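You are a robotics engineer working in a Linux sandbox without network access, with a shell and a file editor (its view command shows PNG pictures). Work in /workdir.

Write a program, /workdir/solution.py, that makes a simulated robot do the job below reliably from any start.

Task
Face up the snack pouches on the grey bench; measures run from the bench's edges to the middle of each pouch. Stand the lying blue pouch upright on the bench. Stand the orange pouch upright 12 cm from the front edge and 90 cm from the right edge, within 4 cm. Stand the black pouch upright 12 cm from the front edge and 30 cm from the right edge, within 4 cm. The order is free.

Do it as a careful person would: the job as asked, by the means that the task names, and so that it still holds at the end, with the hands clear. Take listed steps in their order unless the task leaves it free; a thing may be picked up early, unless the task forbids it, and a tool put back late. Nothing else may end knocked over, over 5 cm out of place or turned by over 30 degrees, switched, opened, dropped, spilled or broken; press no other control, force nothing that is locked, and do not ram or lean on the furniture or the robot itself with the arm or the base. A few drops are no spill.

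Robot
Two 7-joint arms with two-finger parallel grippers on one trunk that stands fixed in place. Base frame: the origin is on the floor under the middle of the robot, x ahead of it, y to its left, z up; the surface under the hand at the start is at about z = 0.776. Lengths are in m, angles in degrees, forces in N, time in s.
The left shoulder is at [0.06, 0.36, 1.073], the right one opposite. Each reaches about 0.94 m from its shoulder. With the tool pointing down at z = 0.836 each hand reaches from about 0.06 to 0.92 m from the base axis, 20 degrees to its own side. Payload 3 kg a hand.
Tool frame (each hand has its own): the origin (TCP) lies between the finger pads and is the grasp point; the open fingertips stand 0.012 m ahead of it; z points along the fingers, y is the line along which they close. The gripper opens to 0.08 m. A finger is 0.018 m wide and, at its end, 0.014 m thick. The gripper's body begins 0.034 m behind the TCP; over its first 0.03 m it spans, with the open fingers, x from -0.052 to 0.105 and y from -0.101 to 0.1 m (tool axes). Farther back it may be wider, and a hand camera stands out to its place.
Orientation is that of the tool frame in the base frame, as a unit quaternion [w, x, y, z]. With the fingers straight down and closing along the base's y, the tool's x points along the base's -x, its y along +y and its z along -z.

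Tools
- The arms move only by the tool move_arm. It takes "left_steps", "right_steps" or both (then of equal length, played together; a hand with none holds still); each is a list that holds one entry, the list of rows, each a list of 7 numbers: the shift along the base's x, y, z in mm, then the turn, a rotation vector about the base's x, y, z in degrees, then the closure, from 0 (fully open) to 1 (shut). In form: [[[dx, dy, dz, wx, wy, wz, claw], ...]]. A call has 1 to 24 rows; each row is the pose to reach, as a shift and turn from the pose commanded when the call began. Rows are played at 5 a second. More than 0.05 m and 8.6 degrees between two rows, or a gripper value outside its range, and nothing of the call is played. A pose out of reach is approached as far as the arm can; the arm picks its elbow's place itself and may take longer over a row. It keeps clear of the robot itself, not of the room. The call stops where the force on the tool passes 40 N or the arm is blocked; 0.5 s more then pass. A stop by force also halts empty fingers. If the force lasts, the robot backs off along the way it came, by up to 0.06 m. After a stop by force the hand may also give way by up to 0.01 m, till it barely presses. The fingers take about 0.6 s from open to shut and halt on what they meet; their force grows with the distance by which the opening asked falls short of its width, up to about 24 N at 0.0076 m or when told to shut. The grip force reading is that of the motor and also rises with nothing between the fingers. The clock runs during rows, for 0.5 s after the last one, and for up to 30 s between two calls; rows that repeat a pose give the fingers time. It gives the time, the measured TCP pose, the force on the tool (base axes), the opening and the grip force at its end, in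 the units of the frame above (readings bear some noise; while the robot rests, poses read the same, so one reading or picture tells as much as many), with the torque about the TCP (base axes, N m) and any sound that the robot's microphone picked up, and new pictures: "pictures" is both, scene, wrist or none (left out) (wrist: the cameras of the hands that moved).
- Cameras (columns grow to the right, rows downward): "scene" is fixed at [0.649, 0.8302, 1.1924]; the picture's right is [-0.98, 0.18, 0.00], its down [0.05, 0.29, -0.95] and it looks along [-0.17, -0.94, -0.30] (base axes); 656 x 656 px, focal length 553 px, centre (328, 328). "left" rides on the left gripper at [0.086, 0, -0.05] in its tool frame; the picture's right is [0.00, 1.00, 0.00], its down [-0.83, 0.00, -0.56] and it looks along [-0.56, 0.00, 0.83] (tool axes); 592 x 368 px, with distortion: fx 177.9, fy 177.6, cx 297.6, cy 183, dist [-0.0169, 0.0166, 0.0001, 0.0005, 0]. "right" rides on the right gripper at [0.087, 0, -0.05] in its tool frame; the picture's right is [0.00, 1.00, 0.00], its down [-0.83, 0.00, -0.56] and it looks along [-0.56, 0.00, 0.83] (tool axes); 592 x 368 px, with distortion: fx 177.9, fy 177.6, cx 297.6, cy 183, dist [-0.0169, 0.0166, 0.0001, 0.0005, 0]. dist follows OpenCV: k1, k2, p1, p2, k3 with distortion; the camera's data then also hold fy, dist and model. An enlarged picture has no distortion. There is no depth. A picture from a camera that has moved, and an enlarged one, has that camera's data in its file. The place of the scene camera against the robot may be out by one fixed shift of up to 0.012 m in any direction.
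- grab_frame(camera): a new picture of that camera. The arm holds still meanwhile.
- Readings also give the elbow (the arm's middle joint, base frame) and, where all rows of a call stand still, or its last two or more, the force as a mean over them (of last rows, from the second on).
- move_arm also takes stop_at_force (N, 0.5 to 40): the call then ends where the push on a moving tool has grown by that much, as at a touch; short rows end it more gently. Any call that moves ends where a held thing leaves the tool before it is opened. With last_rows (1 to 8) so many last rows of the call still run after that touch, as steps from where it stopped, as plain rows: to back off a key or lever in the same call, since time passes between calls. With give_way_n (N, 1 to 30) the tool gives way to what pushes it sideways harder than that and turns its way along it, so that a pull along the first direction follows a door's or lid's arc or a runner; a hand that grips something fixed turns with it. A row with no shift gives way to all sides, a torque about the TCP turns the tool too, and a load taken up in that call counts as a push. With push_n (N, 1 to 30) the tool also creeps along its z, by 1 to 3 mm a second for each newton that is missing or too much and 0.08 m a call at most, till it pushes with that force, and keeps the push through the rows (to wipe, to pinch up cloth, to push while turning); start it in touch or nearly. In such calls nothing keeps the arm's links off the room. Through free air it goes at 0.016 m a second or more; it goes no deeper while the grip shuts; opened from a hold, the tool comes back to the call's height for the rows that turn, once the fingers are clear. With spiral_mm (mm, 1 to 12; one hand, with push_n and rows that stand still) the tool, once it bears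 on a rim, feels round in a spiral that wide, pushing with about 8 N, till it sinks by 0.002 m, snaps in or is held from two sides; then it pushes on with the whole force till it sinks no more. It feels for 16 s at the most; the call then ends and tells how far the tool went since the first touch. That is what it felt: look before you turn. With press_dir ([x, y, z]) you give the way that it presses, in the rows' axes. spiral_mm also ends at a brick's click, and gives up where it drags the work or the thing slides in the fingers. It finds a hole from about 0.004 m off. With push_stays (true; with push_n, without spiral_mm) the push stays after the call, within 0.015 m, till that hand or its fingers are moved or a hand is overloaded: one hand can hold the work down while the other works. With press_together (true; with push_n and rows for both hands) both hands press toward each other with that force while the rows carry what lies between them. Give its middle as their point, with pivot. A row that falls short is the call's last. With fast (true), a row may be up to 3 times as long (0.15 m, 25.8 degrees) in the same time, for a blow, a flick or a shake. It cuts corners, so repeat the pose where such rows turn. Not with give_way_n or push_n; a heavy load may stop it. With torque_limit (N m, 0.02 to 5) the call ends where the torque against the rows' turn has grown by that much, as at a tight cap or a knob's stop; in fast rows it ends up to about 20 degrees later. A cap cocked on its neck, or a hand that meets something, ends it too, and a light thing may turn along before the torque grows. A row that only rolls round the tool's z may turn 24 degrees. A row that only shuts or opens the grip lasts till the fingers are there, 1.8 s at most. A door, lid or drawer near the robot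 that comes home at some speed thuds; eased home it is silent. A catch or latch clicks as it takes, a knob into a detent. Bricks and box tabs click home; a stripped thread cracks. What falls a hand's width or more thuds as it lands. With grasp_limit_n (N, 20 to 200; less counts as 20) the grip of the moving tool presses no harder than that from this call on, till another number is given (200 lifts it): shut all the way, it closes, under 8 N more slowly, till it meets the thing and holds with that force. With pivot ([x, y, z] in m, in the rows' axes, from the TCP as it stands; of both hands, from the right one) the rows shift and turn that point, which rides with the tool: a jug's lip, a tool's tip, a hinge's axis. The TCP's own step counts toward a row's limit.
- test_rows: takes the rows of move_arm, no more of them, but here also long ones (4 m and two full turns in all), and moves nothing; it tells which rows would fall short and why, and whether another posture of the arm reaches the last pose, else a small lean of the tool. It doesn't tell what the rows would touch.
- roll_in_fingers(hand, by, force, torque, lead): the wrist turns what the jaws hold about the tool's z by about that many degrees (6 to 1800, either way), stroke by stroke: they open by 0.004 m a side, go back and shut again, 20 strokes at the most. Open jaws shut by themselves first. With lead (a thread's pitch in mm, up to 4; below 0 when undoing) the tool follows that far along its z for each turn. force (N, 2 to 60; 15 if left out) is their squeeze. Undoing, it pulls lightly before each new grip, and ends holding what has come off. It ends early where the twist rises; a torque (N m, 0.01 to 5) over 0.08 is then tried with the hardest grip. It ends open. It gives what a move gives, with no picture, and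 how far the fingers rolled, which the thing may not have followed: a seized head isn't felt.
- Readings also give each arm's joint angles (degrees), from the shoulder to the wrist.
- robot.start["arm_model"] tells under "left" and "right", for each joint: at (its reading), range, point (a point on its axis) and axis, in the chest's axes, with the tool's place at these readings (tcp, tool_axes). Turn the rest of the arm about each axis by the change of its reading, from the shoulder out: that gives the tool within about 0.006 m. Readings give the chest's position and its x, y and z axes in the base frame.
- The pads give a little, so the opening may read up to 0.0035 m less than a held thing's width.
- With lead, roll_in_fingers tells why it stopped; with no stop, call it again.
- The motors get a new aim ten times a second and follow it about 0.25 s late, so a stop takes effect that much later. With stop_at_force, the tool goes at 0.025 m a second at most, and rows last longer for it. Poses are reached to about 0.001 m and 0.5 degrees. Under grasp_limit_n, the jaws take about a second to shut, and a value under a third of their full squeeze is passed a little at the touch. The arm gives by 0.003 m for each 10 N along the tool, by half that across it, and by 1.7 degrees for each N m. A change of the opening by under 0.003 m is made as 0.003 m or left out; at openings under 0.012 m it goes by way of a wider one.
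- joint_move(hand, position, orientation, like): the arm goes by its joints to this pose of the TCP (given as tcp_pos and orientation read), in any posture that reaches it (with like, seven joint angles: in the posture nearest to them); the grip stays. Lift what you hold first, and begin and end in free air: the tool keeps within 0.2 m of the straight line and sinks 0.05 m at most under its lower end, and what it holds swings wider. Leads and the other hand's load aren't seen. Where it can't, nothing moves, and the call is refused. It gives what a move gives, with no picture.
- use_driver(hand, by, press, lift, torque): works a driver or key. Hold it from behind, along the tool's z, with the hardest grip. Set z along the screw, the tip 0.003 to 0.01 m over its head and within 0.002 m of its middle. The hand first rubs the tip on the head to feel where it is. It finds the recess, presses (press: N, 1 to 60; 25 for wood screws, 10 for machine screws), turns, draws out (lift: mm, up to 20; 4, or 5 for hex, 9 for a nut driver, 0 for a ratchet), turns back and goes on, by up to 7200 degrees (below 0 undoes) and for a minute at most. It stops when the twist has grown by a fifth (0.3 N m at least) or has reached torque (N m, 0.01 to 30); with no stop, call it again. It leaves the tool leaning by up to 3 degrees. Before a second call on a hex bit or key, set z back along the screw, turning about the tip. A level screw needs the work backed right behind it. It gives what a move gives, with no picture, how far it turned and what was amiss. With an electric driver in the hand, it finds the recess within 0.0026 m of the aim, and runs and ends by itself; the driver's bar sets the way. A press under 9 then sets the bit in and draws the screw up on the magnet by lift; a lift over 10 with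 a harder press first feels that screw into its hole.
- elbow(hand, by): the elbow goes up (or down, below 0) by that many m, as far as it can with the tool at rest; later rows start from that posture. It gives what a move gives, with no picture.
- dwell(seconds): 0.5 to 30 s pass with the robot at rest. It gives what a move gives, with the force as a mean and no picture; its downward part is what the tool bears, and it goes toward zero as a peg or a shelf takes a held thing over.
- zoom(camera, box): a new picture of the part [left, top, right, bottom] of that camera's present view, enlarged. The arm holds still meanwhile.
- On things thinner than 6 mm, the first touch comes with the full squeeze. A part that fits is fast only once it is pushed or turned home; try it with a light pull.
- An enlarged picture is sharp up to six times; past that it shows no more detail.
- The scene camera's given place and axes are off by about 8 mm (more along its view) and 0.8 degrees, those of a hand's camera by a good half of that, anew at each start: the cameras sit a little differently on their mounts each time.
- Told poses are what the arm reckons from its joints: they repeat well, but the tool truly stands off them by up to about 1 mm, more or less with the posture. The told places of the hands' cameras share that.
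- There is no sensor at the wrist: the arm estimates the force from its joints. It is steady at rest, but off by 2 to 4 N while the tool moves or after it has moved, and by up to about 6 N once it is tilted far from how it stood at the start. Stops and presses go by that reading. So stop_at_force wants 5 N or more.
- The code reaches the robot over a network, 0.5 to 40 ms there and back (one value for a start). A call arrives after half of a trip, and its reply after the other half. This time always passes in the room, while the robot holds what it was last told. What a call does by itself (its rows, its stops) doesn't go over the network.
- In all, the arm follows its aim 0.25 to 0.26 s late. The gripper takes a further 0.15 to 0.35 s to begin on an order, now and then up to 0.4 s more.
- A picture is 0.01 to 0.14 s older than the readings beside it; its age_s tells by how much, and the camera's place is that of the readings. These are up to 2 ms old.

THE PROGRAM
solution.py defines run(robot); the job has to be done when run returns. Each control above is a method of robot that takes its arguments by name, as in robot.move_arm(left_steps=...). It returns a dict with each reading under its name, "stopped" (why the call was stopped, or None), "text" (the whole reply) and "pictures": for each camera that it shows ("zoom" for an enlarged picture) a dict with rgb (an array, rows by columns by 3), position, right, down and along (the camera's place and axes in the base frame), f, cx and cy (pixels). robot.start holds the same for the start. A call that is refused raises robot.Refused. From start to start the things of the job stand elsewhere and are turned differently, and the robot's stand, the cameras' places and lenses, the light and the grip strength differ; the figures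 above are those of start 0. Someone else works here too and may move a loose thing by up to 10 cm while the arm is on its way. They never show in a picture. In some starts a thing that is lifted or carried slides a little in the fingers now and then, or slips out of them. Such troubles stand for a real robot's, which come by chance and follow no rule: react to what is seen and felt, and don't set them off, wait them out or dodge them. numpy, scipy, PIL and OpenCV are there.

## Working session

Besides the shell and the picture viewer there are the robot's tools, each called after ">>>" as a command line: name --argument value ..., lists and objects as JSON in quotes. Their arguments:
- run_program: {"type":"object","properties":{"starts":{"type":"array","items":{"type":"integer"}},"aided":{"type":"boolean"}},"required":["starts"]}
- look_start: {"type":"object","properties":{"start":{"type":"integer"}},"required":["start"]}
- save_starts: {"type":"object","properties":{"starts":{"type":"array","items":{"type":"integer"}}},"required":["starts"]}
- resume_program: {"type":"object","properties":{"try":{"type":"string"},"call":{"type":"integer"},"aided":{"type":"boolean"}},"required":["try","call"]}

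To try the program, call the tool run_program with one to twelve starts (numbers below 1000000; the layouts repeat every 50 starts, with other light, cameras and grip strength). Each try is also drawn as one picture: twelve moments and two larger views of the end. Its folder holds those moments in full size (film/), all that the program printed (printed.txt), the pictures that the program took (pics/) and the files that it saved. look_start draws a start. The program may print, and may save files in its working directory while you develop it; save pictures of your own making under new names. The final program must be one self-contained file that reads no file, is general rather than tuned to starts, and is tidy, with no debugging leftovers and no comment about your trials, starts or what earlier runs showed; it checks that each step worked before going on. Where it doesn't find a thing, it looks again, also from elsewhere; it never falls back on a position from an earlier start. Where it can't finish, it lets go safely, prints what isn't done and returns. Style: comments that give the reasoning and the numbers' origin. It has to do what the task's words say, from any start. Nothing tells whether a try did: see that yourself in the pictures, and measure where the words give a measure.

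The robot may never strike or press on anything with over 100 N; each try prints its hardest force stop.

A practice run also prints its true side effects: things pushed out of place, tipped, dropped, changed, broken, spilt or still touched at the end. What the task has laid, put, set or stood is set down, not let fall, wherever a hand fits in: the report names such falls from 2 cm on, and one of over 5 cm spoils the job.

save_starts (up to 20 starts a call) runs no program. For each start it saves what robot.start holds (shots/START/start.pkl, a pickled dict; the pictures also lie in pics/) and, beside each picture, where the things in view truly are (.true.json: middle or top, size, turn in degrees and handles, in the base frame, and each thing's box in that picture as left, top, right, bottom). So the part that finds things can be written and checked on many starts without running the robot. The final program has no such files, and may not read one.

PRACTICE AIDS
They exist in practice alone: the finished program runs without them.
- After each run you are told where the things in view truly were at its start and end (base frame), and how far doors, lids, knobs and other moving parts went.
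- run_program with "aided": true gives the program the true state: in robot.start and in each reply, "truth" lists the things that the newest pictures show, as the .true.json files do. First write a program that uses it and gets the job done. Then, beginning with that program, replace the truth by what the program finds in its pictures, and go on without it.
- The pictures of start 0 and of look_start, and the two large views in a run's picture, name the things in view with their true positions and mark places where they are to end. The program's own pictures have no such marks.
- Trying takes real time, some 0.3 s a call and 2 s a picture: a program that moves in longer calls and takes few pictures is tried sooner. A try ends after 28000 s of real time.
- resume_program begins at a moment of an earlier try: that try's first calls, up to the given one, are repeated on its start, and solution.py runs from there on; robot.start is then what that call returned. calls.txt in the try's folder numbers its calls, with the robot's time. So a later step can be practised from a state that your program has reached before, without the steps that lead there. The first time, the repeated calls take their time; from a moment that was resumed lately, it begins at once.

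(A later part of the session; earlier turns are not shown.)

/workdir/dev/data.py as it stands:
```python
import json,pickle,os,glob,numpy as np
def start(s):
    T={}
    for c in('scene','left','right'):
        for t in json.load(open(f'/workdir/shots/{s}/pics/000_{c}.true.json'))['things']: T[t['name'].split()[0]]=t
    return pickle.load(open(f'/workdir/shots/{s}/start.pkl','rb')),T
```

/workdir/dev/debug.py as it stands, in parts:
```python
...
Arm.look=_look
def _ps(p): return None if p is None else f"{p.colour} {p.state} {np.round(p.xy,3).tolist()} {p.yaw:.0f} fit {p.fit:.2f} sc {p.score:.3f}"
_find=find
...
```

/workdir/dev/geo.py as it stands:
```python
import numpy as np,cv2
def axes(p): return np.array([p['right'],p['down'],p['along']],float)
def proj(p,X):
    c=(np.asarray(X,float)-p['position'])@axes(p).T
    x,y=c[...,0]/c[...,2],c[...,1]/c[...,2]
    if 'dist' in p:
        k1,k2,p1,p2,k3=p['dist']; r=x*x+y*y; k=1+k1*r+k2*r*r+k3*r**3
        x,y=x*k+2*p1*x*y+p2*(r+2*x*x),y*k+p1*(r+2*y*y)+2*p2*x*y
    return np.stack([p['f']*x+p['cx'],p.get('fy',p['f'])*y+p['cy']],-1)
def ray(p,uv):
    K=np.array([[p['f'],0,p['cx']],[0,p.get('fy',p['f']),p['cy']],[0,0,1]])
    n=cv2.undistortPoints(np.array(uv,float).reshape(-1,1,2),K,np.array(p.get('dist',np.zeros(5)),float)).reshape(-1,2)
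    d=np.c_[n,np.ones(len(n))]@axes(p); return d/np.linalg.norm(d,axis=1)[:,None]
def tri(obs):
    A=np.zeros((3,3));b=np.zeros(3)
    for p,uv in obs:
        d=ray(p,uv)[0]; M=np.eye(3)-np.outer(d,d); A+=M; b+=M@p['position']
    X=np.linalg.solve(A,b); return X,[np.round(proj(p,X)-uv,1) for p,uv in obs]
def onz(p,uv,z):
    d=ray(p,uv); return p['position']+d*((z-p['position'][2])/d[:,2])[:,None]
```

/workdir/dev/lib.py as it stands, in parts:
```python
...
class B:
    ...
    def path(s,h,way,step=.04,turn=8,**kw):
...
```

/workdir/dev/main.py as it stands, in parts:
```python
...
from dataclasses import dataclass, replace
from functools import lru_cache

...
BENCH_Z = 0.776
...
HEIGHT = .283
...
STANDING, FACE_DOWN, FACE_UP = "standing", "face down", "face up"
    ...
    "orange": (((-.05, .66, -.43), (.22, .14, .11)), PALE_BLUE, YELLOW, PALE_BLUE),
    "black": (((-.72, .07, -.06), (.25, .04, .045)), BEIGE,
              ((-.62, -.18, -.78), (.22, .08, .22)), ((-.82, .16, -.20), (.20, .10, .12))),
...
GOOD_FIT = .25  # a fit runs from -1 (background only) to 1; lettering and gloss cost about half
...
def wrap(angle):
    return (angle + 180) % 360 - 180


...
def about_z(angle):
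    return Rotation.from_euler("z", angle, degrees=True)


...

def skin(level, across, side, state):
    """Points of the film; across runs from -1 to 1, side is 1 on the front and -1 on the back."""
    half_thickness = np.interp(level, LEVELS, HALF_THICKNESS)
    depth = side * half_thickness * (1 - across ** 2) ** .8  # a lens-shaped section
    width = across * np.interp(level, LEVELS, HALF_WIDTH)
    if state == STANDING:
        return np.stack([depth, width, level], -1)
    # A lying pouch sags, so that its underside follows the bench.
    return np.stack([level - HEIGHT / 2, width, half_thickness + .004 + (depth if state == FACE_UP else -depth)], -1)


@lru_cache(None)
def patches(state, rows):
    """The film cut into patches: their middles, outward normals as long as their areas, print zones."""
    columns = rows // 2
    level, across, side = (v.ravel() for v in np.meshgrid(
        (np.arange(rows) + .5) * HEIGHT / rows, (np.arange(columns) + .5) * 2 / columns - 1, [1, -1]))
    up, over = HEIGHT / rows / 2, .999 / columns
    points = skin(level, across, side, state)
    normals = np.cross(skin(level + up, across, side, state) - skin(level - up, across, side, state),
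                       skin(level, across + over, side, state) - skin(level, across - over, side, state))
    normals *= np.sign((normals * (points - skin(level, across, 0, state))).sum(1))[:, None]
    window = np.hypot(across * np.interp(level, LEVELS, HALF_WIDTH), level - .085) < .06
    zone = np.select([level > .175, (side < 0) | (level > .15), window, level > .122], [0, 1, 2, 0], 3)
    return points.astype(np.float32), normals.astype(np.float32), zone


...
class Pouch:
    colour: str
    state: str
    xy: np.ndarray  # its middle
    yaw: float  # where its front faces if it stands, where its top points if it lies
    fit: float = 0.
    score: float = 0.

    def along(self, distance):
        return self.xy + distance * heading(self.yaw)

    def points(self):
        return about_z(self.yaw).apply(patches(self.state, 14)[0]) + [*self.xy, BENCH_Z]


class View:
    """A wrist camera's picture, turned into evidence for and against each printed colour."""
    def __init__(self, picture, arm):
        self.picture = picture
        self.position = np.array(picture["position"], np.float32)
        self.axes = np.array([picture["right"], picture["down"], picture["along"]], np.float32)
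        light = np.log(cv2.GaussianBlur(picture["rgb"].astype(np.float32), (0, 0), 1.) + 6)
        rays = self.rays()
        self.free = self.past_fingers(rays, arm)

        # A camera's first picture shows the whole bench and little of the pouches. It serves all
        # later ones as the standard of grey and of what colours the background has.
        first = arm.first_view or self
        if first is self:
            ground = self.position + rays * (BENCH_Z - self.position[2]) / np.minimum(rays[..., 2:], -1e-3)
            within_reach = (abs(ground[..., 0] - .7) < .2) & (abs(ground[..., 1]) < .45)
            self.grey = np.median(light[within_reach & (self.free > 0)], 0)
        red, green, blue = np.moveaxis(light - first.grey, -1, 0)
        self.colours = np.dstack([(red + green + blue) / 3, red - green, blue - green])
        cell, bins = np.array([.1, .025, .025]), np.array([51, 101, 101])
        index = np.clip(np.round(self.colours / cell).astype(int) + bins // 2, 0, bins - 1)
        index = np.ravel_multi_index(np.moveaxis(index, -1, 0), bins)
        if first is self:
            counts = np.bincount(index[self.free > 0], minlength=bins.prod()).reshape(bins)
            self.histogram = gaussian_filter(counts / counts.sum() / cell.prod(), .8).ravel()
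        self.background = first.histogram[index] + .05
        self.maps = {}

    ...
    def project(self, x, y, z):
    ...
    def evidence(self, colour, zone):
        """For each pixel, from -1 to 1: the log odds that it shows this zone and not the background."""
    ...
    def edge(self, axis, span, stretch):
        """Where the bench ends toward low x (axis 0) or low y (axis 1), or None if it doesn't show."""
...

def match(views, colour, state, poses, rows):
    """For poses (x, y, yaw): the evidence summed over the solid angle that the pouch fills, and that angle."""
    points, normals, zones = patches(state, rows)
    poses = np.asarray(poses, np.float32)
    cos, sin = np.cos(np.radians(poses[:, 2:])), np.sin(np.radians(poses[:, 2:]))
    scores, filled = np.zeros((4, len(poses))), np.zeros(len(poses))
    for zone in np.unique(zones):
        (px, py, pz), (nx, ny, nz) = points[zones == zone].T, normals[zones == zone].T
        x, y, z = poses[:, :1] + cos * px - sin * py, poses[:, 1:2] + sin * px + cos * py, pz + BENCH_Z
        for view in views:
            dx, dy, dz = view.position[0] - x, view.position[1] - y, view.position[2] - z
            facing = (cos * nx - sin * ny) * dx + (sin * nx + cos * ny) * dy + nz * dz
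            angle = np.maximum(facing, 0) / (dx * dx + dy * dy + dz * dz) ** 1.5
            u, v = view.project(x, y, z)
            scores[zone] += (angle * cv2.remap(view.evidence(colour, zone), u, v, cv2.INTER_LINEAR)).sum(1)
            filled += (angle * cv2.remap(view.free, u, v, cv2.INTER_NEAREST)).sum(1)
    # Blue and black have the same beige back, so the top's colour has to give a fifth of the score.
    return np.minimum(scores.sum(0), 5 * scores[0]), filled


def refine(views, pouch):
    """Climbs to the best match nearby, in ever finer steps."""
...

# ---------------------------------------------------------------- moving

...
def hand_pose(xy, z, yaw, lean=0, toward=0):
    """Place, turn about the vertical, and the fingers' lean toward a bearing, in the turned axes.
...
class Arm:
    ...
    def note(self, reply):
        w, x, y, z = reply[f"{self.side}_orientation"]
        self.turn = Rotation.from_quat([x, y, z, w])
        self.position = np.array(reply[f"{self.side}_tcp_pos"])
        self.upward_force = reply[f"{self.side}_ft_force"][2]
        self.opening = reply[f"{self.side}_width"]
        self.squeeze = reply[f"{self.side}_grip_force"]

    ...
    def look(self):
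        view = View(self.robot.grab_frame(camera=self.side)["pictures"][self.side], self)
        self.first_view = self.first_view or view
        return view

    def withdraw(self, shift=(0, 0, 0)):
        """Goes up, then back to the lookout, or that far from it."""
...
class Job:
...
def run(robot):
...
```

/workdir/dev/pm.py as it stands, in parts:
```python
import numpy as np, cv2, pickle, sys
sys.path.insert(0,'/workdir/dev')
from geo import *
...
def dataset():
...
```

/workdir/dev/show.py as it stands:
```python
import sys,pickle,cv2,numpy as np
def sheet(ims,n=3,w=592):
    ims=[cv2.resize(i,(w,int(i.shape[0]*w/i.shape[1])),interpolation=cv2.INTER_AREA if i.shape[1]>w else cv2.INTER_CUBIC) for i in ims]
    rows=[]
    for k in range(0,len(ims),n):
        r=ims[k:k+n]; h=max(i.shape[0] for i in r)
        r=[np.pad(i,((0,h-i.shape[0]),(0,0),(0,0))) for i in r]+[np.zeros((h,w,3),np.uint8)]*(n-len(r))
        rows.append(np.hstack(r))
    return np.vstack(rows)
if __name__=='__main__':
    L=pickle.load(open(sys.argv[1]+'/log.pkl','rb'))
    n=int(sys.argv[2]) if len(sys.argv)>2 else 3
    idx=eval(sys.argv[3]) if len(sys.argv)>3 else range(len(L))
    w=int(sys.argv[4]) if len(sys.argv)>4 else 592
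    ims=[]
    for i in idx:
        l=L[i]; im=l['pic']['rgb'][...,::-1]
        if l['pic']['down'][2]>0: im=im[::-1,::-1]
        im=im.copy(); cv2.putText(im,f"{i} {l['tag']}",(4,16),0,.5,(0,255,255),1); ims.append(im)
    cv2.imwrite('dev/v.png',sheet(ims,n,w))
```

```bash
cd /workdir; cat > dev/rp.py <<'E'
import pickle,sys,types,time,importlib
sys.path.insert(0,'/workdir/dev')
from main import *
import main
from show import sheet
def views(d):
    L=pickle.load(open(f'/workdir/runs/{d}/log.pkl','rb')); first={}; V=[]
    for l in L:
        if 'read' in l:
            h=l['cam']; r=l['read']; q=r[h+'_orientation']; l.update(position=np.array(r[h+'_tcp_pos']),quat=[*q[1:],q[0]],opening=r[h+'_width'])
        arm=types.SimpleNamespace(position=l['position'],turn=Rotation.from_quat(l['quat']),opening=l['opening'],first_view=first.get(l['cam']))
        v=View(l['pic'],arm); first.setdefault(l['cam'],v); v.log=l; V.append(v)
    return V
def draw(v,pouches=(),ev=None,crop=None):
    im=v.picture['rgb'][...,::-1]
    if ev: im=(np.dstack([v.evidence(ev,1),v.evidence(ev,2),v.evidence(ev,0)])*127+128).astype(np.uint8)
    im=cv2.resize(im,None,fx=3,fy=3,interpolation=cv2.INTER_CUBIC)
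    for p in pouches:
        P,N,z=patches(p.state,24); R=about_z(p.yaw); P=R.apply(P)+[*p.xy,BENCH_Z]; N=R.apply(N)
        ok=((v.position-P)*N).sum(1)>0; u,w=v.project(*P[ok].T)
        for a,b,k in zip(u,w,z[ok]): cv2.circle(im,(int(a*3+1.5),int(b*3+1.5)),1,[(255,255,0),(0,0,255),(255,0,255),(0,255,0)][k],-1)
    if crop is not None:
        u,w=v.project(*np.array([[*crop,.92]]).T); u,w=int(np.clip(u[0],90,500))*3,int(np.clip(w[0],70,297))*3
        im=im[w-210:w+210,u-270:u+270]
    return im[::-1,::-1].copy()
def ps(p): return None if p is None else f"{p.colour} {p.state} {np.round(p.xy,3).tolist()} {p.yaw:.0f} fit {p.fit:.2f} sc {p.score:.3f}"
E
python3 - <<'E'
import sys; sys.path.insert(0,'dev')
from rp import *
V=views('012_start0'); ims=[]
p0=Pouch('black',STANDING,np.array([.513,-.283]),180)
for i in range(22,len(V),2):
    p=refine(V[i:i+2],p0); print(i,ps(p),'|',ps(refine([V[i]],p0)),'|',ps(refine([V[i+1]],p0)))
    if i in(22,24):
        for v in V[i:i+2]: ims+=[draw(v,[],crop=p0.xy),draw(v,[p],'black',crop=p0.xy)]
cv2.imwrite('dev/v.png',sheet(ims,4,480))
E
```

```text
22 black standing [0.504, -0.3] -170 fit -0.11 sc -0.014 | black standing [0.543, -0.286] -159 fit -0.13 sc -0.004 | black standing [0.507, -0.292] -177 fit 0.21 sc 0.021
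24 black standing [0.496, -0.223] 177 fit -1.50 sc -0.139 | black standing [0.537, -0.288] -164 fit -0.91 sc -0.029 | black standing [0.498, -0.274] 160 fit -1.41 sc -0.070
26 black standing [0.51, -0.283] 176 fit 0.26 sc 0.034 | black standing [0.53, -0.288] -176 fit 0.24 sc 0.007 | black standing [0.509, -0.284] 178 fit 0.38 sc 0.038
28 black standing [0.507, -0.292] -157 fit -1.35 sc -0.088 | black standing [0.518, -0.288] 172 fit 0.35 sc 0.008 | black standing [0.507, -0.292] -157 fit -1.73 sc -0.083
```

View /workdir/dev/v.png

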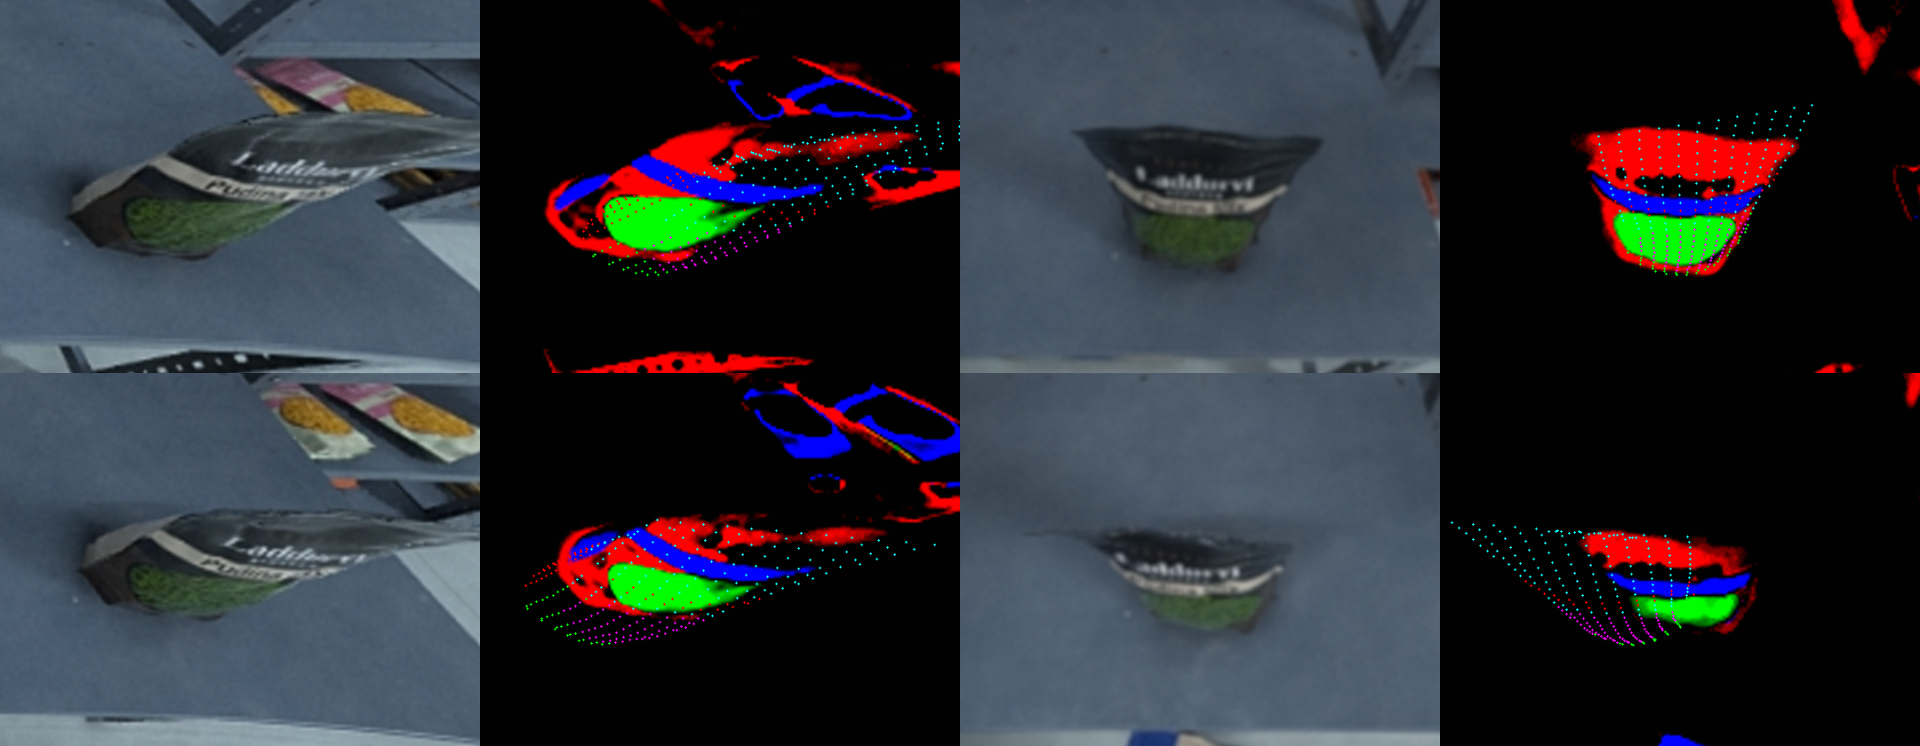

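```bash
cd /workdir; python3 - <<'E'
s=open('dev/main.py').read()
def rep(a,b):
    global s
    assert s.count(a)==1,(s.count(a),a)
    s=s.replace(a,b)
rep('''def skin(level, across, side, state):
    """Points of the film; across runs from -1 to 1, side is 1 on the front and -1 on the back."""''','''def skin(level, across, side, state, bend):
    """Points of the film; across runs from -1 to 1, side is 1 on the front and -1 on the back."""''')
rep('''        return np.stack([depth, width, level], -1)''','''        # The empty upper half keeps a bend from being handled; bend is how far the seal stands forward.
        return np.stack([depth + bend * np.maximum(2 * level / HEIGHT - 1, 0) ** 2, width, level], -1)''')
rep('def patches(state, rows):','def patches(state, rows, bend=0):')
rep('''    points = skin(level, across, side, state)
    normals = np.cross(skin(level + up, across, side, state) - skin(level - up, across, side, state),
                       skin(level, across + over, side, state) - skin(level, across - over, side, state))
    normals *= np.sign((normals * (points - skin(level, across, 0, state))).sum(1))[:, None]
''','''    film = partial(skin, state=state, bend=bend)
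    points = film(level, across, side)
    normals = np.cross(film(level + up, across, side) - film(level - up, across, side),
                       film(level, across + over, side) - film(level, across - over, side))
    normals *= np.sign((normals * (points - film(level, across, 0))).sum(1))[:, None]
''')
rep('from functools import lru_cache','from functools import lru_cache, partial')
rep('''    fit: float = 0.
''','''    bend: float = 0.
    fit: float = 0.
''')
a=s.index('def match('); b=s.index('# ---------------------------------------------------------------- moving')
s=s[:a]+'''def match(views, pouch, poses, rows):
    """For poses (x, y, yaw): the evidence summed over the solid angle that the pouch fills, and that angle."""
    points, normals, zones = patches(pouch.state, rows, pouch.bend)
    poses = np.asarray(poses, np.float32)
    cos, sin = np.cos(np.radians(poses[:, 2:])), np.sin(np.radians(poses[:, 2:]))
    scores, filled = np.zeros((4, len(poses))), np.zeros(len(poses))
    for zone in np.unique(zones):
        (px, py, pz), (nx, ny, nz) = points[zones == zone].T, normals[zones == zone].T
        area = np.sqrt(nx * nx + ny * ny + nz * nz)
        x, y, z = poses[:, :1] + cos * px - sin * py, poses[:, 1:2] + sin * px + cos * py, pz + BENCH_Z
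        for view in views:
            dx, dy, dz = view.position[0] - x, view.position[1] - y, view.position[2] - z
            square = dx * dx + dy * dy + dz * dz
            facing = np.maximum((cos * nx - sin * ny) * dx + (sin * nx + cos * ny) * dy + nz * dz, 0) / np.sqrt(square)
            # Film seen at a grazing angle mirrors its surroundings, so it counts for less.
            angle = facing / square * np.minimum(GRAZE * facing / area, 1)
            u, v = view.project(x, y, z)
            scores[zone] += (angle * cv2.remap(view.evidence(pouch.colour, zone), u, v, cv2.INTER_LINEAR)).sum(1)
            filled += (angle * cv2.remap(view.free, u, v, cv2.INTER_NEAREST)).sum(1)
    # Blue and black have the same beige back, so it counts only along with the top or the window.
    scores[1] = np.minimum(scores[1], 4 * (np.maximum(scores[0], 0) + np.maximum(scores[2], 0)))
    return scores.sum(0), filled

GRAZE = 1.5

def climb(views, pouch, step, rows):
    """Moves the pouch in steps of that size for as long as it matches better."""
    pose = np.array([*pouch.xy, pouch.yaw])
    moves = np.array(list(itertools.product((0, -step, step), repeat=3))) * [1, 1, np.degrees(1 / .08)]
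    for _ in range(6):
        scores, filled = match(views, pouch, pose + moves, rows)
        best = scores.argmax()
        pose = pose + moves[best]
        if best == 0:
            break
    return replace(pouch, xy=pose[:2], yaw=wrap(pose[2]), score=scores[best], fit=scores[best] / (filled[best] + .004))


def best_of(pouches):
    return max(pouches, key=lambda pouch: pouch.score)


def refine(views, pouch):
    pouch = climb(views, pouch, .012, 16)
    bends = (-.024, -.012, 0, .012, .024) if pouch.state == STANDING else (0,)
    pouch = best_of(climb(views, replace(pouch, bend=bend), .006, 24) for bend in bends)
    return climb(views, pouch, .002, 36)


def find(views, colour, low, high, states=(STANDING, FACE_DOWN, FACE_UP)):
    """The pouch of that colour between the corners low and high, or None."""
    grid = np.array(list(itertools.product(np.arange(low[0], high[0], .035), np.arange(low[1], high[1], .035),
                                           range(0, 360, 30))))
    candidates = []
    for state in states:
        pouch = Pouch(colour, state, low, 0)
        scores = np.concatenate([match(views, pouch, part, 8)[0] for part in np.array_split(grid, len(grid) // 500 + 1)])
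        for _ in range(5):
            pose = grid[scores.argmax()]
            candidates.append(climb(views, replace(pouch, xy=pose[:2], yaw=pose[2]), .012, 16))
            scores[(np.hypot(*(grid - pose)[:, :2].T) < .06) & (abs(wrap(grid[:, 2] - pose[2])) < 45)] = -np.inf
    best = best_of(refine(views, pouch) for pouch in sorted(candidates, key=lambda pouch: -pouch.score)[:2])
    return best if best.fit > GOOD_FIT else None


'''+s[b:]
open('dev/main.py','w').write(s)
E
cat > dev/t11.py <<'E'
from rp import *
from pm import dataset
main.GOOD_FIT=-9
if len(sys.argv)>1: main.GRAZE=float(sys.argv[1])
E=[];t=time.time()
for s,L,T,(xe,yr) in dataset():
    V=views(f'011_start{s}')[:2]; o=f'{s:2d}'; t=time.time()
    for n,(sh,x,y,a) in T.items():
        p=find(V,n,np.array([xe,yr]),np.array([xe+.6,yr+1.3]))
        o+=f" | {n:6s} {int(p.state==sh)} {1e3*(p.xy[0]-x):4.0f} {1e3*(p.xy[1]-y):4.0f} {wrap(p.yaw-a):4.0f} b{p.bend*1e3:4.0f} fit {p.fit:.2f}"
    print(o,round(time.time()-t,1))
V=views('012_start0')
for i in range(22,len(V),2):
    for n in ('orange','black','blue'): print(i,ps(p:=find(V[i:i+2],n,np.array([.395,-.585]),np.array([.995,.715]))),p.bend,end=' | ')
    print()
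E
cd dev; python3 t11.py
```

```text
 0 | blue   1   -5    0   -3 b   0 fit 0.61 | orange 1   -4   -1   -2 b   0 fit 0.63 | black  1    6    0   -1 b  12 fit 0.79 5.2
 1 | blue   1    5   -6    0 b   0 fit 0.67 | orange 1    7   -5   -4 b   0 fit 0.43 | black  1    9   -6   -0 b  24 fit 0.64 5.0
 2 | blue   1    1   -4   -1 b   0 fit 0.67 | orange 1    1   -5   -1 b   0 fit 0.70 | black  1    6   -0    2 b  12 fit 0.67 5.5
 3 | blue   1   -7   -2   -1 b   0 fit 0.65 | orange 1   -1    1    1 b   0 fit 0.47 | black  1   -7   -1    3 b  12 fit 0.61 5.0
 4 | blue   1   -5    2    0 b   0 fit 0.63 | orange 1   -3    0   -4 b  12 fit 0.59 | black  1    6    2    3 b  12 fit 0.73 5.0
 5 | blue   1   -5   -2    0 b   0 fit 0.64 | orange 1   -7   -6   -1 b  12 fit 0.65 | black  1    6   -1    4 b  12 fit 0.56 6.0
 6 | blue   1   -1   -2    0 b   0 fit 0.65 | orange 1    3    1    2 b   0 fit 0.59 | black  1    4    3    0 b  12 fit 0.59 5.3
 7 | blue   1    1   -6   -1 b   0 fit 0.66 | orange 1   -0   -8   -3 b  12 fit 0.65 | black  1    5   -3    2 b  12 fit 0.76 5.7
 9 | blue   1   -3   -8    0 b   0 fit 0.66 | orange 1    5  -10   -4 b   0 fit 0.66 | black  1   -2  -10    3 b  12 fit 0.62 5.1
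10 | blue   1   -3   -0    0 b   0 fit 0.64 | orange 1    2    1    1 b -12 fit 0.43 | black  1    3   -6    2 b  12 fit 0.55 4.4
11 | blue   1    1   -2    0 b   0 fit 0.69 | orange 1   -2   -4   -0 b   0 fit 0.68 | black  1    9    3    4 b  24 fit 0.73 5.4
12 | blue   1    1    8   -1 b   0 fit 0.67 | orange 1   -3    5    5 b  12 fit 0.65 | black  1   12    0   -3 b  24 fit 0.66 5.3
22 orange standing [0.518, 0.321] 178 fit 0.63 sc 0.061 0 | 22 black face down [0.976, 0.562] -56 fit 0.21 sc 0.010 0 | 22 blue face down [1.04, 0.637] 14 fit -0.04 sc -0.001 0 | 
24 orange standing [0.518, 0.321] 180 fit 0.51 sc 0.022 0 | 24 black face down [0.976, 0.562] -54 fit 0.20 sc 0.010 0 | 24 blue standing [0.323, 0.77] -163 fit 0.00 sc 0.000 -0.024 | 
26 orange standing [0.519, 0.321] 179 fit 0.59 sc 0.074 0 | 26 black standing [0.513, -0.282] 174 fit 0.47 sc 0.040 0.024 | 26 blue face down [1.002, 0.702] 31 fit -0.04 sc -0.001 0 | 
28 orange standing [0.507, 0.323] 179 fit 0.47 sc 0.030 -0.012 | 28 black face down [0.978, 0.567] -57 fit 0.24 sc 0.016 0 | 28 blue standing [0.347, -0.306] -13 fit 0.00 sc 0.000 -0.024 | 
```

```bash
cd /workdir; python3 - <<'E'
s=open('dev/main.py').read()
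def rep(a,b):
    global s
    assert s.count(a)==1,(s.count(a),a)
    s=s.replace(a,b)
rep('''        scores = np.concatenate([match(views, pouch, part, 8)[0] for part in np.array_split(grid, len(grid) // 500 + 1)])
''','''        scores, filled = np.hstack([match(views, pouch, part, 8) for part in np.array_split(grid, len(grid) // 500 + 1)])
        scores += .6 * filled  # on so coarse a grid even the right pose half misses the pouch
''')
open('dev/main.py','w').write(s)
E
cd dev; python3 t11.py | tail -7; python3 - <<'E'
from rp import *
V=views('012_start0'); ims=[]
p0=Pouch('black',STANDING,np.array([.513,-.283]),180)
for g in (1,1.5,9):
  main.GRAZE=g
  for i in range(22,len(V),2):
    p=refine(V[i:i+2],p0); print(g,i,ps(p),p.bend,'|',ps(refine([V[i]],p0)),'|',ps(refine([V[i+1]],p0)))
import cProfile
cProfile.run("V=views('011_start0')[:2]; find(V,'black',np.array([.395,-.585]),np.array([.995,.715]))",sort='cumtime',filename='/tmp/p')
import pstats; pstats.Stats('/tmp/p').sort_stats('cumtime').print_stats(14)
E
```

```text
10 | blue   1   -3   -0    0 b   0 fit 0.64 | orange 1    4    2    1 b   0 fit 0.45 | black  1    3   -6    2 b  12 fit 0.55 5.4
11 | blue   1    1   -1    0 b   0 fit 0.69 | orange 1   -2   -4   -0 b   0 fit 0.68 | black  1    9    3    4 b  24 fit 0.73 5.0
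12 | blue   1    1    8   -1 b   0 fit 0.67 | orange 1   -3    5    5 b  12 fit 0.65 | black  1   12    2   -3 b  12 fit 0.69 5.5
22 orange standing [0.518, 0.321] 178 fit 0.63 sc 0.061 0 | 22 black standing [0.517, -0.286] 171 fit 0.35 sc 0.026 0.024 | 22 blue face down [1.039, 0.639] 14 fit -0.05 sc -0.001 0 | 
24 orange standing [0.518, 0.321] 180 fit 0.51 sc 0.022 0 | 24 black face down [0.976, 0.562] -54 fit 0.20 sc 0.010 0 | 24 blue face down [0.995, 0.668] 40 fit -0.11 sc -0.002 0 | 
26 orange standing [0.519, 0.321] 180 fit 0.58 sc 0.074 0 | 26 black standing [0.513, -0.282] 174 fit 0.47 sc 0.040 0.024 | 26 blue face down [1.004, 0.701] 31 fit -0.04 sc -0.001 0 | 
28 orange standing [0.507, 0.323] 179 fit 0.47 sc 0.030 -0.012 | 28 black face down [0.978, 0.567] -57 fit 0.24 sc 0.016 0 | 28 blue face down [1.0, 0.66] 32 fit -0.12 sc -0.004 0 | 
1 22 black standing [0.517, -0.287] 171 fit 0.35 sc 0.018 0.024 | black standing [0.525, -0.285] 176 fit 0.39 sc 0.007 | black standing [0.509, -0.285] 177 fit 0.39 sc 0.016
1 24 black standing [0.517, -0.285] 170 fit 0.07 sc 0.002 0.024 | black standing [0.523, -0.285] 176 fit 0.30 sc 0.004 | black standing [0.511, -0.265] 170 fit -0.02 sc -0.000
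1 26 black standing [0.513, -0.283] 174 fit 0.46 sc 0.027 0.024 | black standing [0.525, -0.287] 176 fit 0.46 sc 0.008 | black standing [0.513, -0.281] 176 fit 0.56 sc 0.024
1 28 black standing [0.513, -0.287] 166 fit 0.13 sc 0.003 0.024 | black standing [0.517, -0.287] 170 fit 0.51 sc 0.006 | black standing [0.509, -0.281] 177 fit -0.07 sc -0.001
1.5 22 black standing [0.517, -0.287] 171 fit 0.35 sc 0.027 0.024 | black standing [0.525, -0.285] 176 fit 0.41 sc 0.011 | black standing [0.509, -0.285] 177 fit 0.40 sc 0.024
1.5 24 black standing [0.517, -0.285] 170 fit 0.07 sc 0.003 0.024 | black standing [0.523, -0.285] 176 fit 0.33 sc 0.007 | black standing [0.511, -0.265] 170 fit -0.02 sc -0.000
1.5 26 black standing [0.513, -0.283] 174 fit 0.47 sc 0.040 0.024 | black standing [0.525, -0.287] 176 fit 0.48 sc 0.012 | black standing [0.513, -0.281] 176 fit 0.58 sc 0.036
1.5 28 black standing [0.515, -0.287] 167 fit 0.13 sc 0.004 0.024 | black standing [0.517, -0.287] 170 fit 0.57 sc 0.009 | black standing [0.509, -0.281] 177 fit -0.07 sc -0.002
9 22 black standing [0.513, -0.283] 176 fit 0.32 sc 0.035 0.024 | black standing [0.529, -0.281] -180 fit 0.32 sc 0.011 | black standing [0.511, -0.285] 177 fit 0.51 sc 0.040
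9 24 black standing [0.515, -0.283] 170 fit -0.09 sc -0.007 0.024 | black standing [0.523, -0.285] 176 fit 0.20 sc 0.007 | black standing [0.513, -0.261] 166 fit -0.16 sc -0.007
9 26 black standing [0.513, -0.281] 176 fit 0.44 sc 0.050 0.024 | black standing [0.527, -0.287] 177 fit 0.41 sc 0.013 | black standing [0.513, -0.283] 177 fit 0.59 sc 0.049
9 28 black standing [0.517, -0.287] 170 fit -0.14 sc -0.009 0.024 | black standing [0.521, -0.285] 173 fit 0.54 sc 0.012 | black standing [0.509, -0.291] -177 fit -0.20 sc -0.009
Fri Dec 25 09:59:55 2026    /tmp/p

         47954 function calls (47950 primitive calls) in 4.276 seconds

   Ordered by: cumulative time
   List reduced from 179 to 14 due to restriction <14>

   ncalls  tottime  percall  cumtime  percall filename:lineno(function)
        1    0.000    0.000    4.276    4.276 {built-in method builtins.exec}
        1    0.008    0.008    4.275    4.275 <string>:1(<module>)
        1    0.025    0.025    2.295    2.295 /workdir/dev/main.py:265(find)
      160    0.687    0.004    2.234    0.014 /workdir/dev/main.py:216(match)
        1    0.002    0.002    1.972    1.972 /workdir/dev/rp.py:6(views)
        6    0.497    0.083    1.956    0.326 /workdir/dev/main.py:134(__init__)
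       29    0.010    0.000    0.951    0.033 /workdir/dev/main.py:241(climb)
     1280    0.284    0.000    0.657    0.001 /workdir/dev/main.py:177(project)
        6    0.573    0.095    0.601    0.100 /workdir/dev/main.py:167(past_fingers)
        6    0.078    0.013    0.465    0.078 /workdir/dev/main.py:160(rays)
     2560    0.382    0.000    0.382    0.000 {remap}
     1280    0.240    0.000    0.374    0.000 /workdir/dev/main.py:186(evidence)
      3/1    0.000    0.000    0.370    0.370 /workdir/dev/main.py:254(best_of)
      3/1    0.000    0.000    0.370    0.370 {built-in method builtins.max}
```

```bash
cd /workdir; sed -i 's/(((-.72, .07, -.06), (.25, .04, .045))/(((-.60, .07, -.06), (.38, .035, .04))/' dev/main.py; cd dev; python3 t11.py | cut -c1-400 | sed -E 's/\| blue +1[^|]*\| orange[^|]*//; s/[0-9]+ (orange|blue) [^|]*\|//g'; cd ..; cat > dev/e10.py <<'E'

def run(robot):
    job=Job(robot)
    for x,y,z,p in((.30,.23,1.32,16),):
        for a in job.arms:
            a.lookout=hand_pose((x,y*a.sign),z,0,p); a.withdraw()
        for a in job.arms: a.look()
E
cat dev/main.py dev/debug.py dev/e10.py > solution.py
```

```text
 0 | black  1    6    1   -1 b  12 fit 0.81 5.6
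 1 | black  1    9   -6   -0 b  24 fit 0.67 5.5
 2 | black  1    7   -1    2 b  12 fit 0.69 5.3
 3 | black  1   -8   -1    2 b  12 fit 0.61 4.8
 4 | black  1    6    5   -0 b  24 fit 0.74 5.7
 5 | black  1    8   -3    4 b  12 fit 0.58 5.2
 6 | black  1    2    0   -1 b  12 fit 0.58 5.6
 7 | black  1    5   -3    3 b  12 fit 0.77 6.3
 9 | black  1   -1  -10    3 b -24 fit 0.55 5.5
10 | black  1    5   -9    1 b  12 fit 0.55 6.3
11 | black  1   11    3    5 b  24 fit 0.74 5.5
12 | black  1   12    0   -3 b  24 fit 0.73 5.4
 22 black standing [0.516, -0.288] 170 fit 0.39 sc 0.029 0.024 |  
 24 black face down [0.978, 0.563] -54 fit 0.19 sc 0.010 0 |  
 26 black standing [0.514, -0.282] 174 fit 0.50 sc 0.043 0.024 |  
 28 black face down [0.978, 0.567] -57 fit 0.22 sc 0.014 0 |  
```

>>> run_program --starts '[1,2,3,5,9,10,13,14,15,16,17,18]' --aided true

```text
start 1: the program ran to its end; ended at 6 s after 4 calls; force stops 0; side effects: none; picture: runs/014_start1/film.png
truly, at the start (base frame, m): aloo sev pouch middle [0.649, 0.03, 0.814], turned -90.0 degrees; filling bench top [0.85, 0.31, 0.776], turned -90.0 degrees; ratlami sev pouch middle [0.754, 0.221, 0.917], turned -19.0 degrees; pudina mix pouch middle [0.815, -0.436, 0.917], turned -47.0 degrees
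truly, at the end (base frame, m): aloo sev pouch middle [0.649, 0.03, 0.814], turned -90.0 degrees; filling bench top [0.85, 0.31, 0.776], turned -90.0 degrees; ratlami sev pouch middle [0.754, 0.221, 0.917], turned -19.0 degrees; pudina mix pouch middle [0.815, -0.436, 0.917], turned -47.0 degrees

start 2: the program ran to its end; ended at 7 s after 4 calls; force stops 0; side effects: none; picture: runs/014_start2/film.png
truly, at the start (base frame, m): aloo sev pouch middle [0.549, 0.08, 0.814], turned -90.0 degrees; filling bench top [0.75, 0.36, 0.776], turned -90.0 degrees; ratlami sev pouch middle [0.713, 0.31, 0.917], turned 178.0 degrees; pudina mix pouch middle [0.727, -0.144, 0.917], turned 19.0 degrees; vanilla round pack middle [0.47, 0.65, 0.798], turned -90.0 degrees; lid middle [0.675, 0.565, 0.835], turned -88.0 degrees
truly, at the end (base frame, m): aloo sev pouch middle [0.549, 0.08, 0.814], turned -90.0 degrees; filling bench top [0.75, 0.36, 0.776], turned -90.0 degrees; ratlami sev pouch middle [0.713, 0.31, 0.917], turned 178.0 degrees; pudina mix pouch middle [0.727, -0.144, 0.917], turned 19.0 degrees

start 3: the program ran to its end; ended at 7 s after 4 calls; force stops 0; side effects: none; picture: runs/014_start3/film.png
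truly, at the start (base frame, m): aloo sev pouch middle [0.649, 0.03, 0.814], turned -90.0 degrees; ratlami sev pouch middle [0.788, 0.256, 0.917], turned -55.0 degrees; pudina mix pouch middle [0.828, -0.232, 0.917], turned -131.0 degrees; lid middle [0.775, 0.515, 0.835], turned -88.0 degrees; vanilla round pack middle [0.57, 0.6, 0.798], turned -90.0 degrees; food box middle [0.775, 0.515, 0.806], turned -88.0 degrees
truly, at the end (base frame, m): aloo sev pouch middle [0.649, 0.03, 0.814], turned -90.0 degrees; ratlami sev pouch middle [0.788, 0.256, 0.917], turned -55.0 degrees; pudina mix pouch middle [0.828, -0.232, 0.917], turned -131.0 degrees

start 5: the program ran to its end; ended at 7 s after 4 calls; force stops 0; side effects: none; picture: runs/014_start5/film.png
truly, at the start (base frame, m): aloo sev pouch middle [0.599, -0.02, 0.814], turned -90.0 degrees; filling bench top [0.8, 0.26, 0.776], turned -90.0 degrees; ratlami sev pouch middle [0.664, 0.248, 0.917], turned 148.0 degrees; pudina mix pouch middle [0.775, -0.49, 0.917], turned -18.0 degrees; lid middle [0.725, 0.465, 0.835], turned -88.0 degrees; food box middle [0.725, 0.465, 0.806], turned -88.0 degrees; vanilla round pack middle [0.52, 0.55, 0.798], turned -90.0 degrees
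truly, at the end (base frame, m): aloo sev pouch middle [0.599, -0.02, 0.814], turned -90.0 degrees; filling bench top [0.8, 0.26, 0.776], turned -90.0 degrees; ratlami sev pouch middle [0.664, 0.248, 0.917], turned 148.0 degrees; pudina mix pouch middle [0.775, -0.49, 0.917], turned -18.0 degrees

start 9: the program ran to its end; ended at 7 s after 4 calls; force stops 0; side effects: none; picture: runs/014_start9/film.png
truly, at the start (base frame, m): aloo sev pouch middle [0.649, 0.08, 0.814], turned -90.0 degrees; filling bench top [0.85, 0.36, 0.776], turned -90.0 degrees; ratlami sev pouch middle [0.755, 0.377, 0.917], turned -175.0 degrees; pudina mix pouch middle [0.843, -0.354, 0.917], turned -143.0 degrees; vanilla round pack middle [0.57, 0.65, 0.798], turned -90.0 degrees; lid middle [0.775, 0.565, 0.835], turned -88.0 degrees; food box middle [0.775, 0.565, 0.806], turned -88.0 degrees
truly, at the end (base frame, m): aloo sev pouch middle [0.649, 0.08, 0.814], turned -90.0 degrees; filling bench top [0.85, 0.36, 0.776], turned -90.0 degrees; ratlami sev pouch middle [0.755, 0.377, 0.917], turned -175.0 degrees; pudina mix pouch middle [0.843, -0.354, 0.917], turned -143.0 degrees

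start 10: the program ran to its end; ended at 7 s after 4 calls; force stops 0; side effects: none; picture: runs/014_start10/film.png
truly, at the start (base frame, m): aloo sev pouch middle [0.599, 0.08, 0.814], turned -90.0 degrees; ratlami sev pouch middle [0.77, 0.36, 0.917], turned -62.0 degrees; pudina mix pouch middle [0.776, -0.321, 0.917], turned -65.0 degrees; lid middle [0.725, 0.565, 0.835], turned -88.0 degrees; vanilla round pack middle [0.52, 0.65, 0.798], turned -90.0 degrees; food box middle [0.725, 0.565, 0.806], turned -88.0 degrees
truly, at the end (base frame, m): aloo sev pouch middle [0.599, 0.08, 0.814], turned -90.0 degrees; ratlami sev pouch middle [0.77, 0.36, 0.917], turned -62.0 degrees; pudina mix pouch middle [0.776, -0.321, 0.917], turned -65.0 degrees

start 13: the program ran to its end; ended at 6 s after 4 calls; force stops 0; side effects: none; picture: runs/014_start13/film.png
truly, at the start (base frame, m): aloo sev pouch middle [0.599, 0.03, 0.814], turned -90.0 degrees; filling bench top [0.8, 0.31, 0.776], turned -90.0 degrees; ratlami sev pouch middle [0.742, 0.29, 0.917], turned -130.0 degrees; pudina mix pouch middle [0.763, -0.235, 0.917], turned 155.0 degrees; vanilla round pack middle [0.52, 0.6, 0.798], turned -90.0 degrees; lid middle [0.725, 0.515, 0.835], turned -88.0 degrees
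truly, at the end (base frame, m): aloo sev pouch middle [0.599, 0.03, 0.814], turned -90.0 degrees; ratlami sev pouch middle [0.742, 0.29, 0.917], turned -130.0 degrees; pudina mix pouch middle [0.763, -0.235, 0.917], turned 155.0 degrees

start 14: the program ran to its end; ended at 7 s after 4 calls; force stops 0; side effects: none; picture: runs/014_start14/film.png
truly, at the start (base frame, m): aloo sev pouch middle [0.599, -0.02, 0.814], turned -90.0 degrees; filling bench top [0.8, 0.26, 0.776], turned -90.0 degrees; ratlami sev pouch middle [0.672, 0.233, 0.917], turned -175.0 degrees; pudina mix pouch middle [0.788, -0.298, 0.917], turned 36.0 degrees; lid middle [0.725, 0.465, 0.835], turned -88.0 degrees; vanilla round pack middle [0.52, 0.55, 0.798], turned -90.0 degrees
truly, at the end (base frame, m): aloo sev pouch middle [0.599, -0.02, 0.814], turned -90.0 degrees; filling bench top [0.8, 0.26, 0.776], turned -90.0 degrees; ratlami sev pouch middle [0.672, 0.233, 0.917], turned -175.0 degrees; pudina mix pouch middle [0.788, -0.298, 0.917], turned 36.0 degrees

start 15: the program ran to its end; ended at 6 s after 4 calls; force stops 0; side effects: none; picture: runs/014_start15/film.png
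truly, at the start (base frame, m): aloo sev pouch middle [0.599, 0.03, 0.814], turned -90.0 degrees; ratlami sev pouch middle [0.779, 0.302, 0.917], turned -158.0 degrees; pudina mix pouch middle [0.765, -0.23, 0.917], turned 86.0 degrees; vanilla round pack middle [0.52, 0.6, 0.798], turned -90.0 degrees; lid middle [0.725, 0.515, 0.835], turned -88.0 degrees; food box middle [0.725, 0.515, 0.806], turned -88.0 degrees
truly, at the end (base frame, m): aloo sev pouch middle [0.599, 0.03, 0.814], turned -90.0 degrees; ratlami sev pouch middle [0.779, 0.302, 0.917], turned -158.0 degrees; pudina mix pouch middle [0.765, -0.23, 0.917], turned 86.0 degrees

start 16: the program ran to its end; ended at 6 s after 4 calls; force stops 0; side effects: none; picture: runs/014_start16/film.png
truly, at the start (base frame, m): aloo sev pouch middle [0.649, 0.03, 0.814], turned -90.0 degrees; ratlami sev pouch middle [0.795, 0.316, 0.917], turned 134.0 degrees; pudina mix pouch middle [0.812, -0.374, 0.917], turned 60.0 degrees; lid middle [0.775, 0.515, 0.835], turned -88.0 degrees; food box middle [0.775, 0.515, 0.806], turned -88.0 degrees; vanilla round pack middle [0.57, 0.6, 0.798], turned -90.0 degrees
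truly, at the end (base frame, m): aloo sev pouch middle [0.649, 0.03, 0.814], turned -90.0 degrees; ratlami sev pouch middle [0.795, 0.316, 0.917], turned 134.0 degrees; pudina mix pouch middle [0.812, -0.374, 0.917], turned 60.0 degrees

start 17: the program ran to its end; ended at 6 s after 4 calls; force stops 0; side effects: none; picture: runs/014_start17/film.png
truly, at the start (base frame, m): aloo sev pouch middle [0.599, -0.02, 0.814], turned -90.0 degrees; filling bench top [0.8, 0.26, 0.776], turned -90.0 degrees; ratlami sev pouch middle [0.67, 0.255, 0.917], turned -16.0 degrees; pudina mix pouch middle [0.794, -0.427, 0.917], turned -41.0 degrees; lid middle [0.725, 0.465, 0.835], turned -88.0 degrees; food box middle [0.725, 0.465, 0.806], turned -88.0 degrees
truly, at the end (base frame, m): aloo sev pouch middle [0.599, -0.02, 0.814], turned -90.0 degrees; filling bench top [0.8, 0.26, 0.776], turned -90.0 degrees; ratlami sev pouch middle [0.67, 0.255, 0.917], turned -16.0 degrees; pudina mix pouch middle [0.794, -0.427, 0.917], turned -41.0 degrees

start 18: the program ran to its end; ended at 6 s after 4 calls; force stops 0; side effects: none; picture: runs/014_start18/film.png
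truly, at the start (base frame, m): aloo sev pouch middle [0.599, 0.03, 0.814], turned -90.0 degrees; filling bench top [0.8, 0.31, 0.776], turned -90.0 degrees; ratlami sev pouch middle [0.716, 0.3, 0.917], turned -146.0 degrees; pudina mix pouch middle [0.763, -0.401, 0.917], turned -57.0 degrees
truly, at the end (base frame, m): aloo sev pouch middle [0.599, 0.03, 0.814], turned -90.0 degrees; filling bench top [0.8, 0.31, 0.776], turned -90.0 degrees; ratlami sev pouch middle [0.716, 0.3, 0.917], turned -146.0 degrees; pudina mix pouch middle [0.763, -0.401, 0.917], turned -57.0 degrees
```

```bash
cd /workdir/dev; cat > t12.py <<'E'
from rp import *
from data import start
main.GOOD_FIT=-9; ims=[]
for s in [1,2,3,5,9,10,13,14,15,16,17,18]:
    V=views(f'014_start{s}')[:2]; _,TT=start(s); T={}
    for k,n in (('aloo','blue'),('ratlami','orange'),('pudina','black')):
        t=TT[k]; T[n]=('standing' if t['tilt']<45 else 'face down',*t['centre'][:2],t['yaw']-90)
    xe,yr=T['blue'][1]-.199,T['blue'][2]-.57
    e=[V[0].edge(0,(.2,.65),(-.1,.5)),V[1].edge(0,(.2,.65),(-.42,.1)),V[1].edge(1,(-.85,-.25),(xe+.01,xe+.3))]
    o=f'{s:2d} {xe:.2f} '+' '.join('None' if a is None else f'{1e3*(a-b):4.0f}' for a,b in zip(e,(xe,xe,yr)))
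    for n,(sh,x,y,a) in T.items():
        p=find(V,n,np.array([xe,yr]),np.array([xe+.6,yr+1.3]))
        o+=f" | {n:6s} {int(p.state==sh)} {1e3*(p.xy[0]-x):4.0f} {1e3*(p.xy[1]-y):4.0f} {wrap(p.yaw-a):4.0f} fit {p.fit:.2f}"
    print(o)
    if s in (1,9): ims+=[draw(v) for v in V]
cv2.imwrite('v.png',sheet(ims,2,700))
E
python3 t12.py
```

```text
 1 0.45   -8   -0    3 | blue   1    3   -6    0 fit 0.70 | orange 1   11   -3   -2 fit 0.47 | black  1   11   -8   -1 fit 0.63
 2 0.35    2   -7    5 | blue   1    2   -2    0 fit 0.69 | orange 1   -1   -7   -2 fit 0.73 | black  1    8   -2    4 fit 0.73
 3 0.45  -12  -17   13 | blue   1   -8    0   -2 fit 0.69 | orange 1   -3    1   -1 fit 0.52 | black  1   -8    1    2 fit 0.62
 5 0.40  -11   -7    3 | blue   1   -1   -2    0 fit 0.63 | orange 1   -7   -4   -2 fit 0.71 | black  1   14   -1    7 fit 0.53
 9 0.45  -13   -5    1 | blue   1   -4   -8    0 fit 0.69 | orange 1   -2  -17   -5 fit 0.65 | black  1   -1  -10    4 fit 0.61
10 0.40  -17   -6    6 | blue   1   -7   -4   -1 fit 0.66 | orange 1   -0    2   -1 fit 0.43 | black  1    3   -7   -0 fit 0.61
13 0.40  -14  -11    1 | blue   1   -7   -4    0 fit 0.67 | orange 1   -5   -3    4 fit 0.57 | black  1    1   -5   -2 fit 0.57
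14 0.40   -6  -14   -6 | blue   1   -3    0    0 fit 0.63 | orange 1   -8   -6   -2 fit 0.70 | black  1    9   -8    4 fit 0.75
15 0.40   -9   -9   -2 | blue   1   -3   -4    0 fit 0.67 | orange 1    2   -2   -1 fit 0.61 | black  1   11   -5   -2 fit 0.80
16 0.45   -9   -4    7 | blue   1    3   -4    0 fit 0.68 | orange 1   -3   -4   -4 fit 0.77 | black  1   13   -3    6 fit 0.78
17 0.40   -8   -2    2 | blue   1    1    0    0 fit 0.65 | orange 1   -0    7   -4 fit 0.38 | black  1   13    2   -0 fit 0.42
18 0.40   -7  -12   -3 | blue   1   -5   -4   -1 fit 0.66 | orange 1    2    2    2 fit 0.56 | black  1   11  -10   -3 fit 0.63
```

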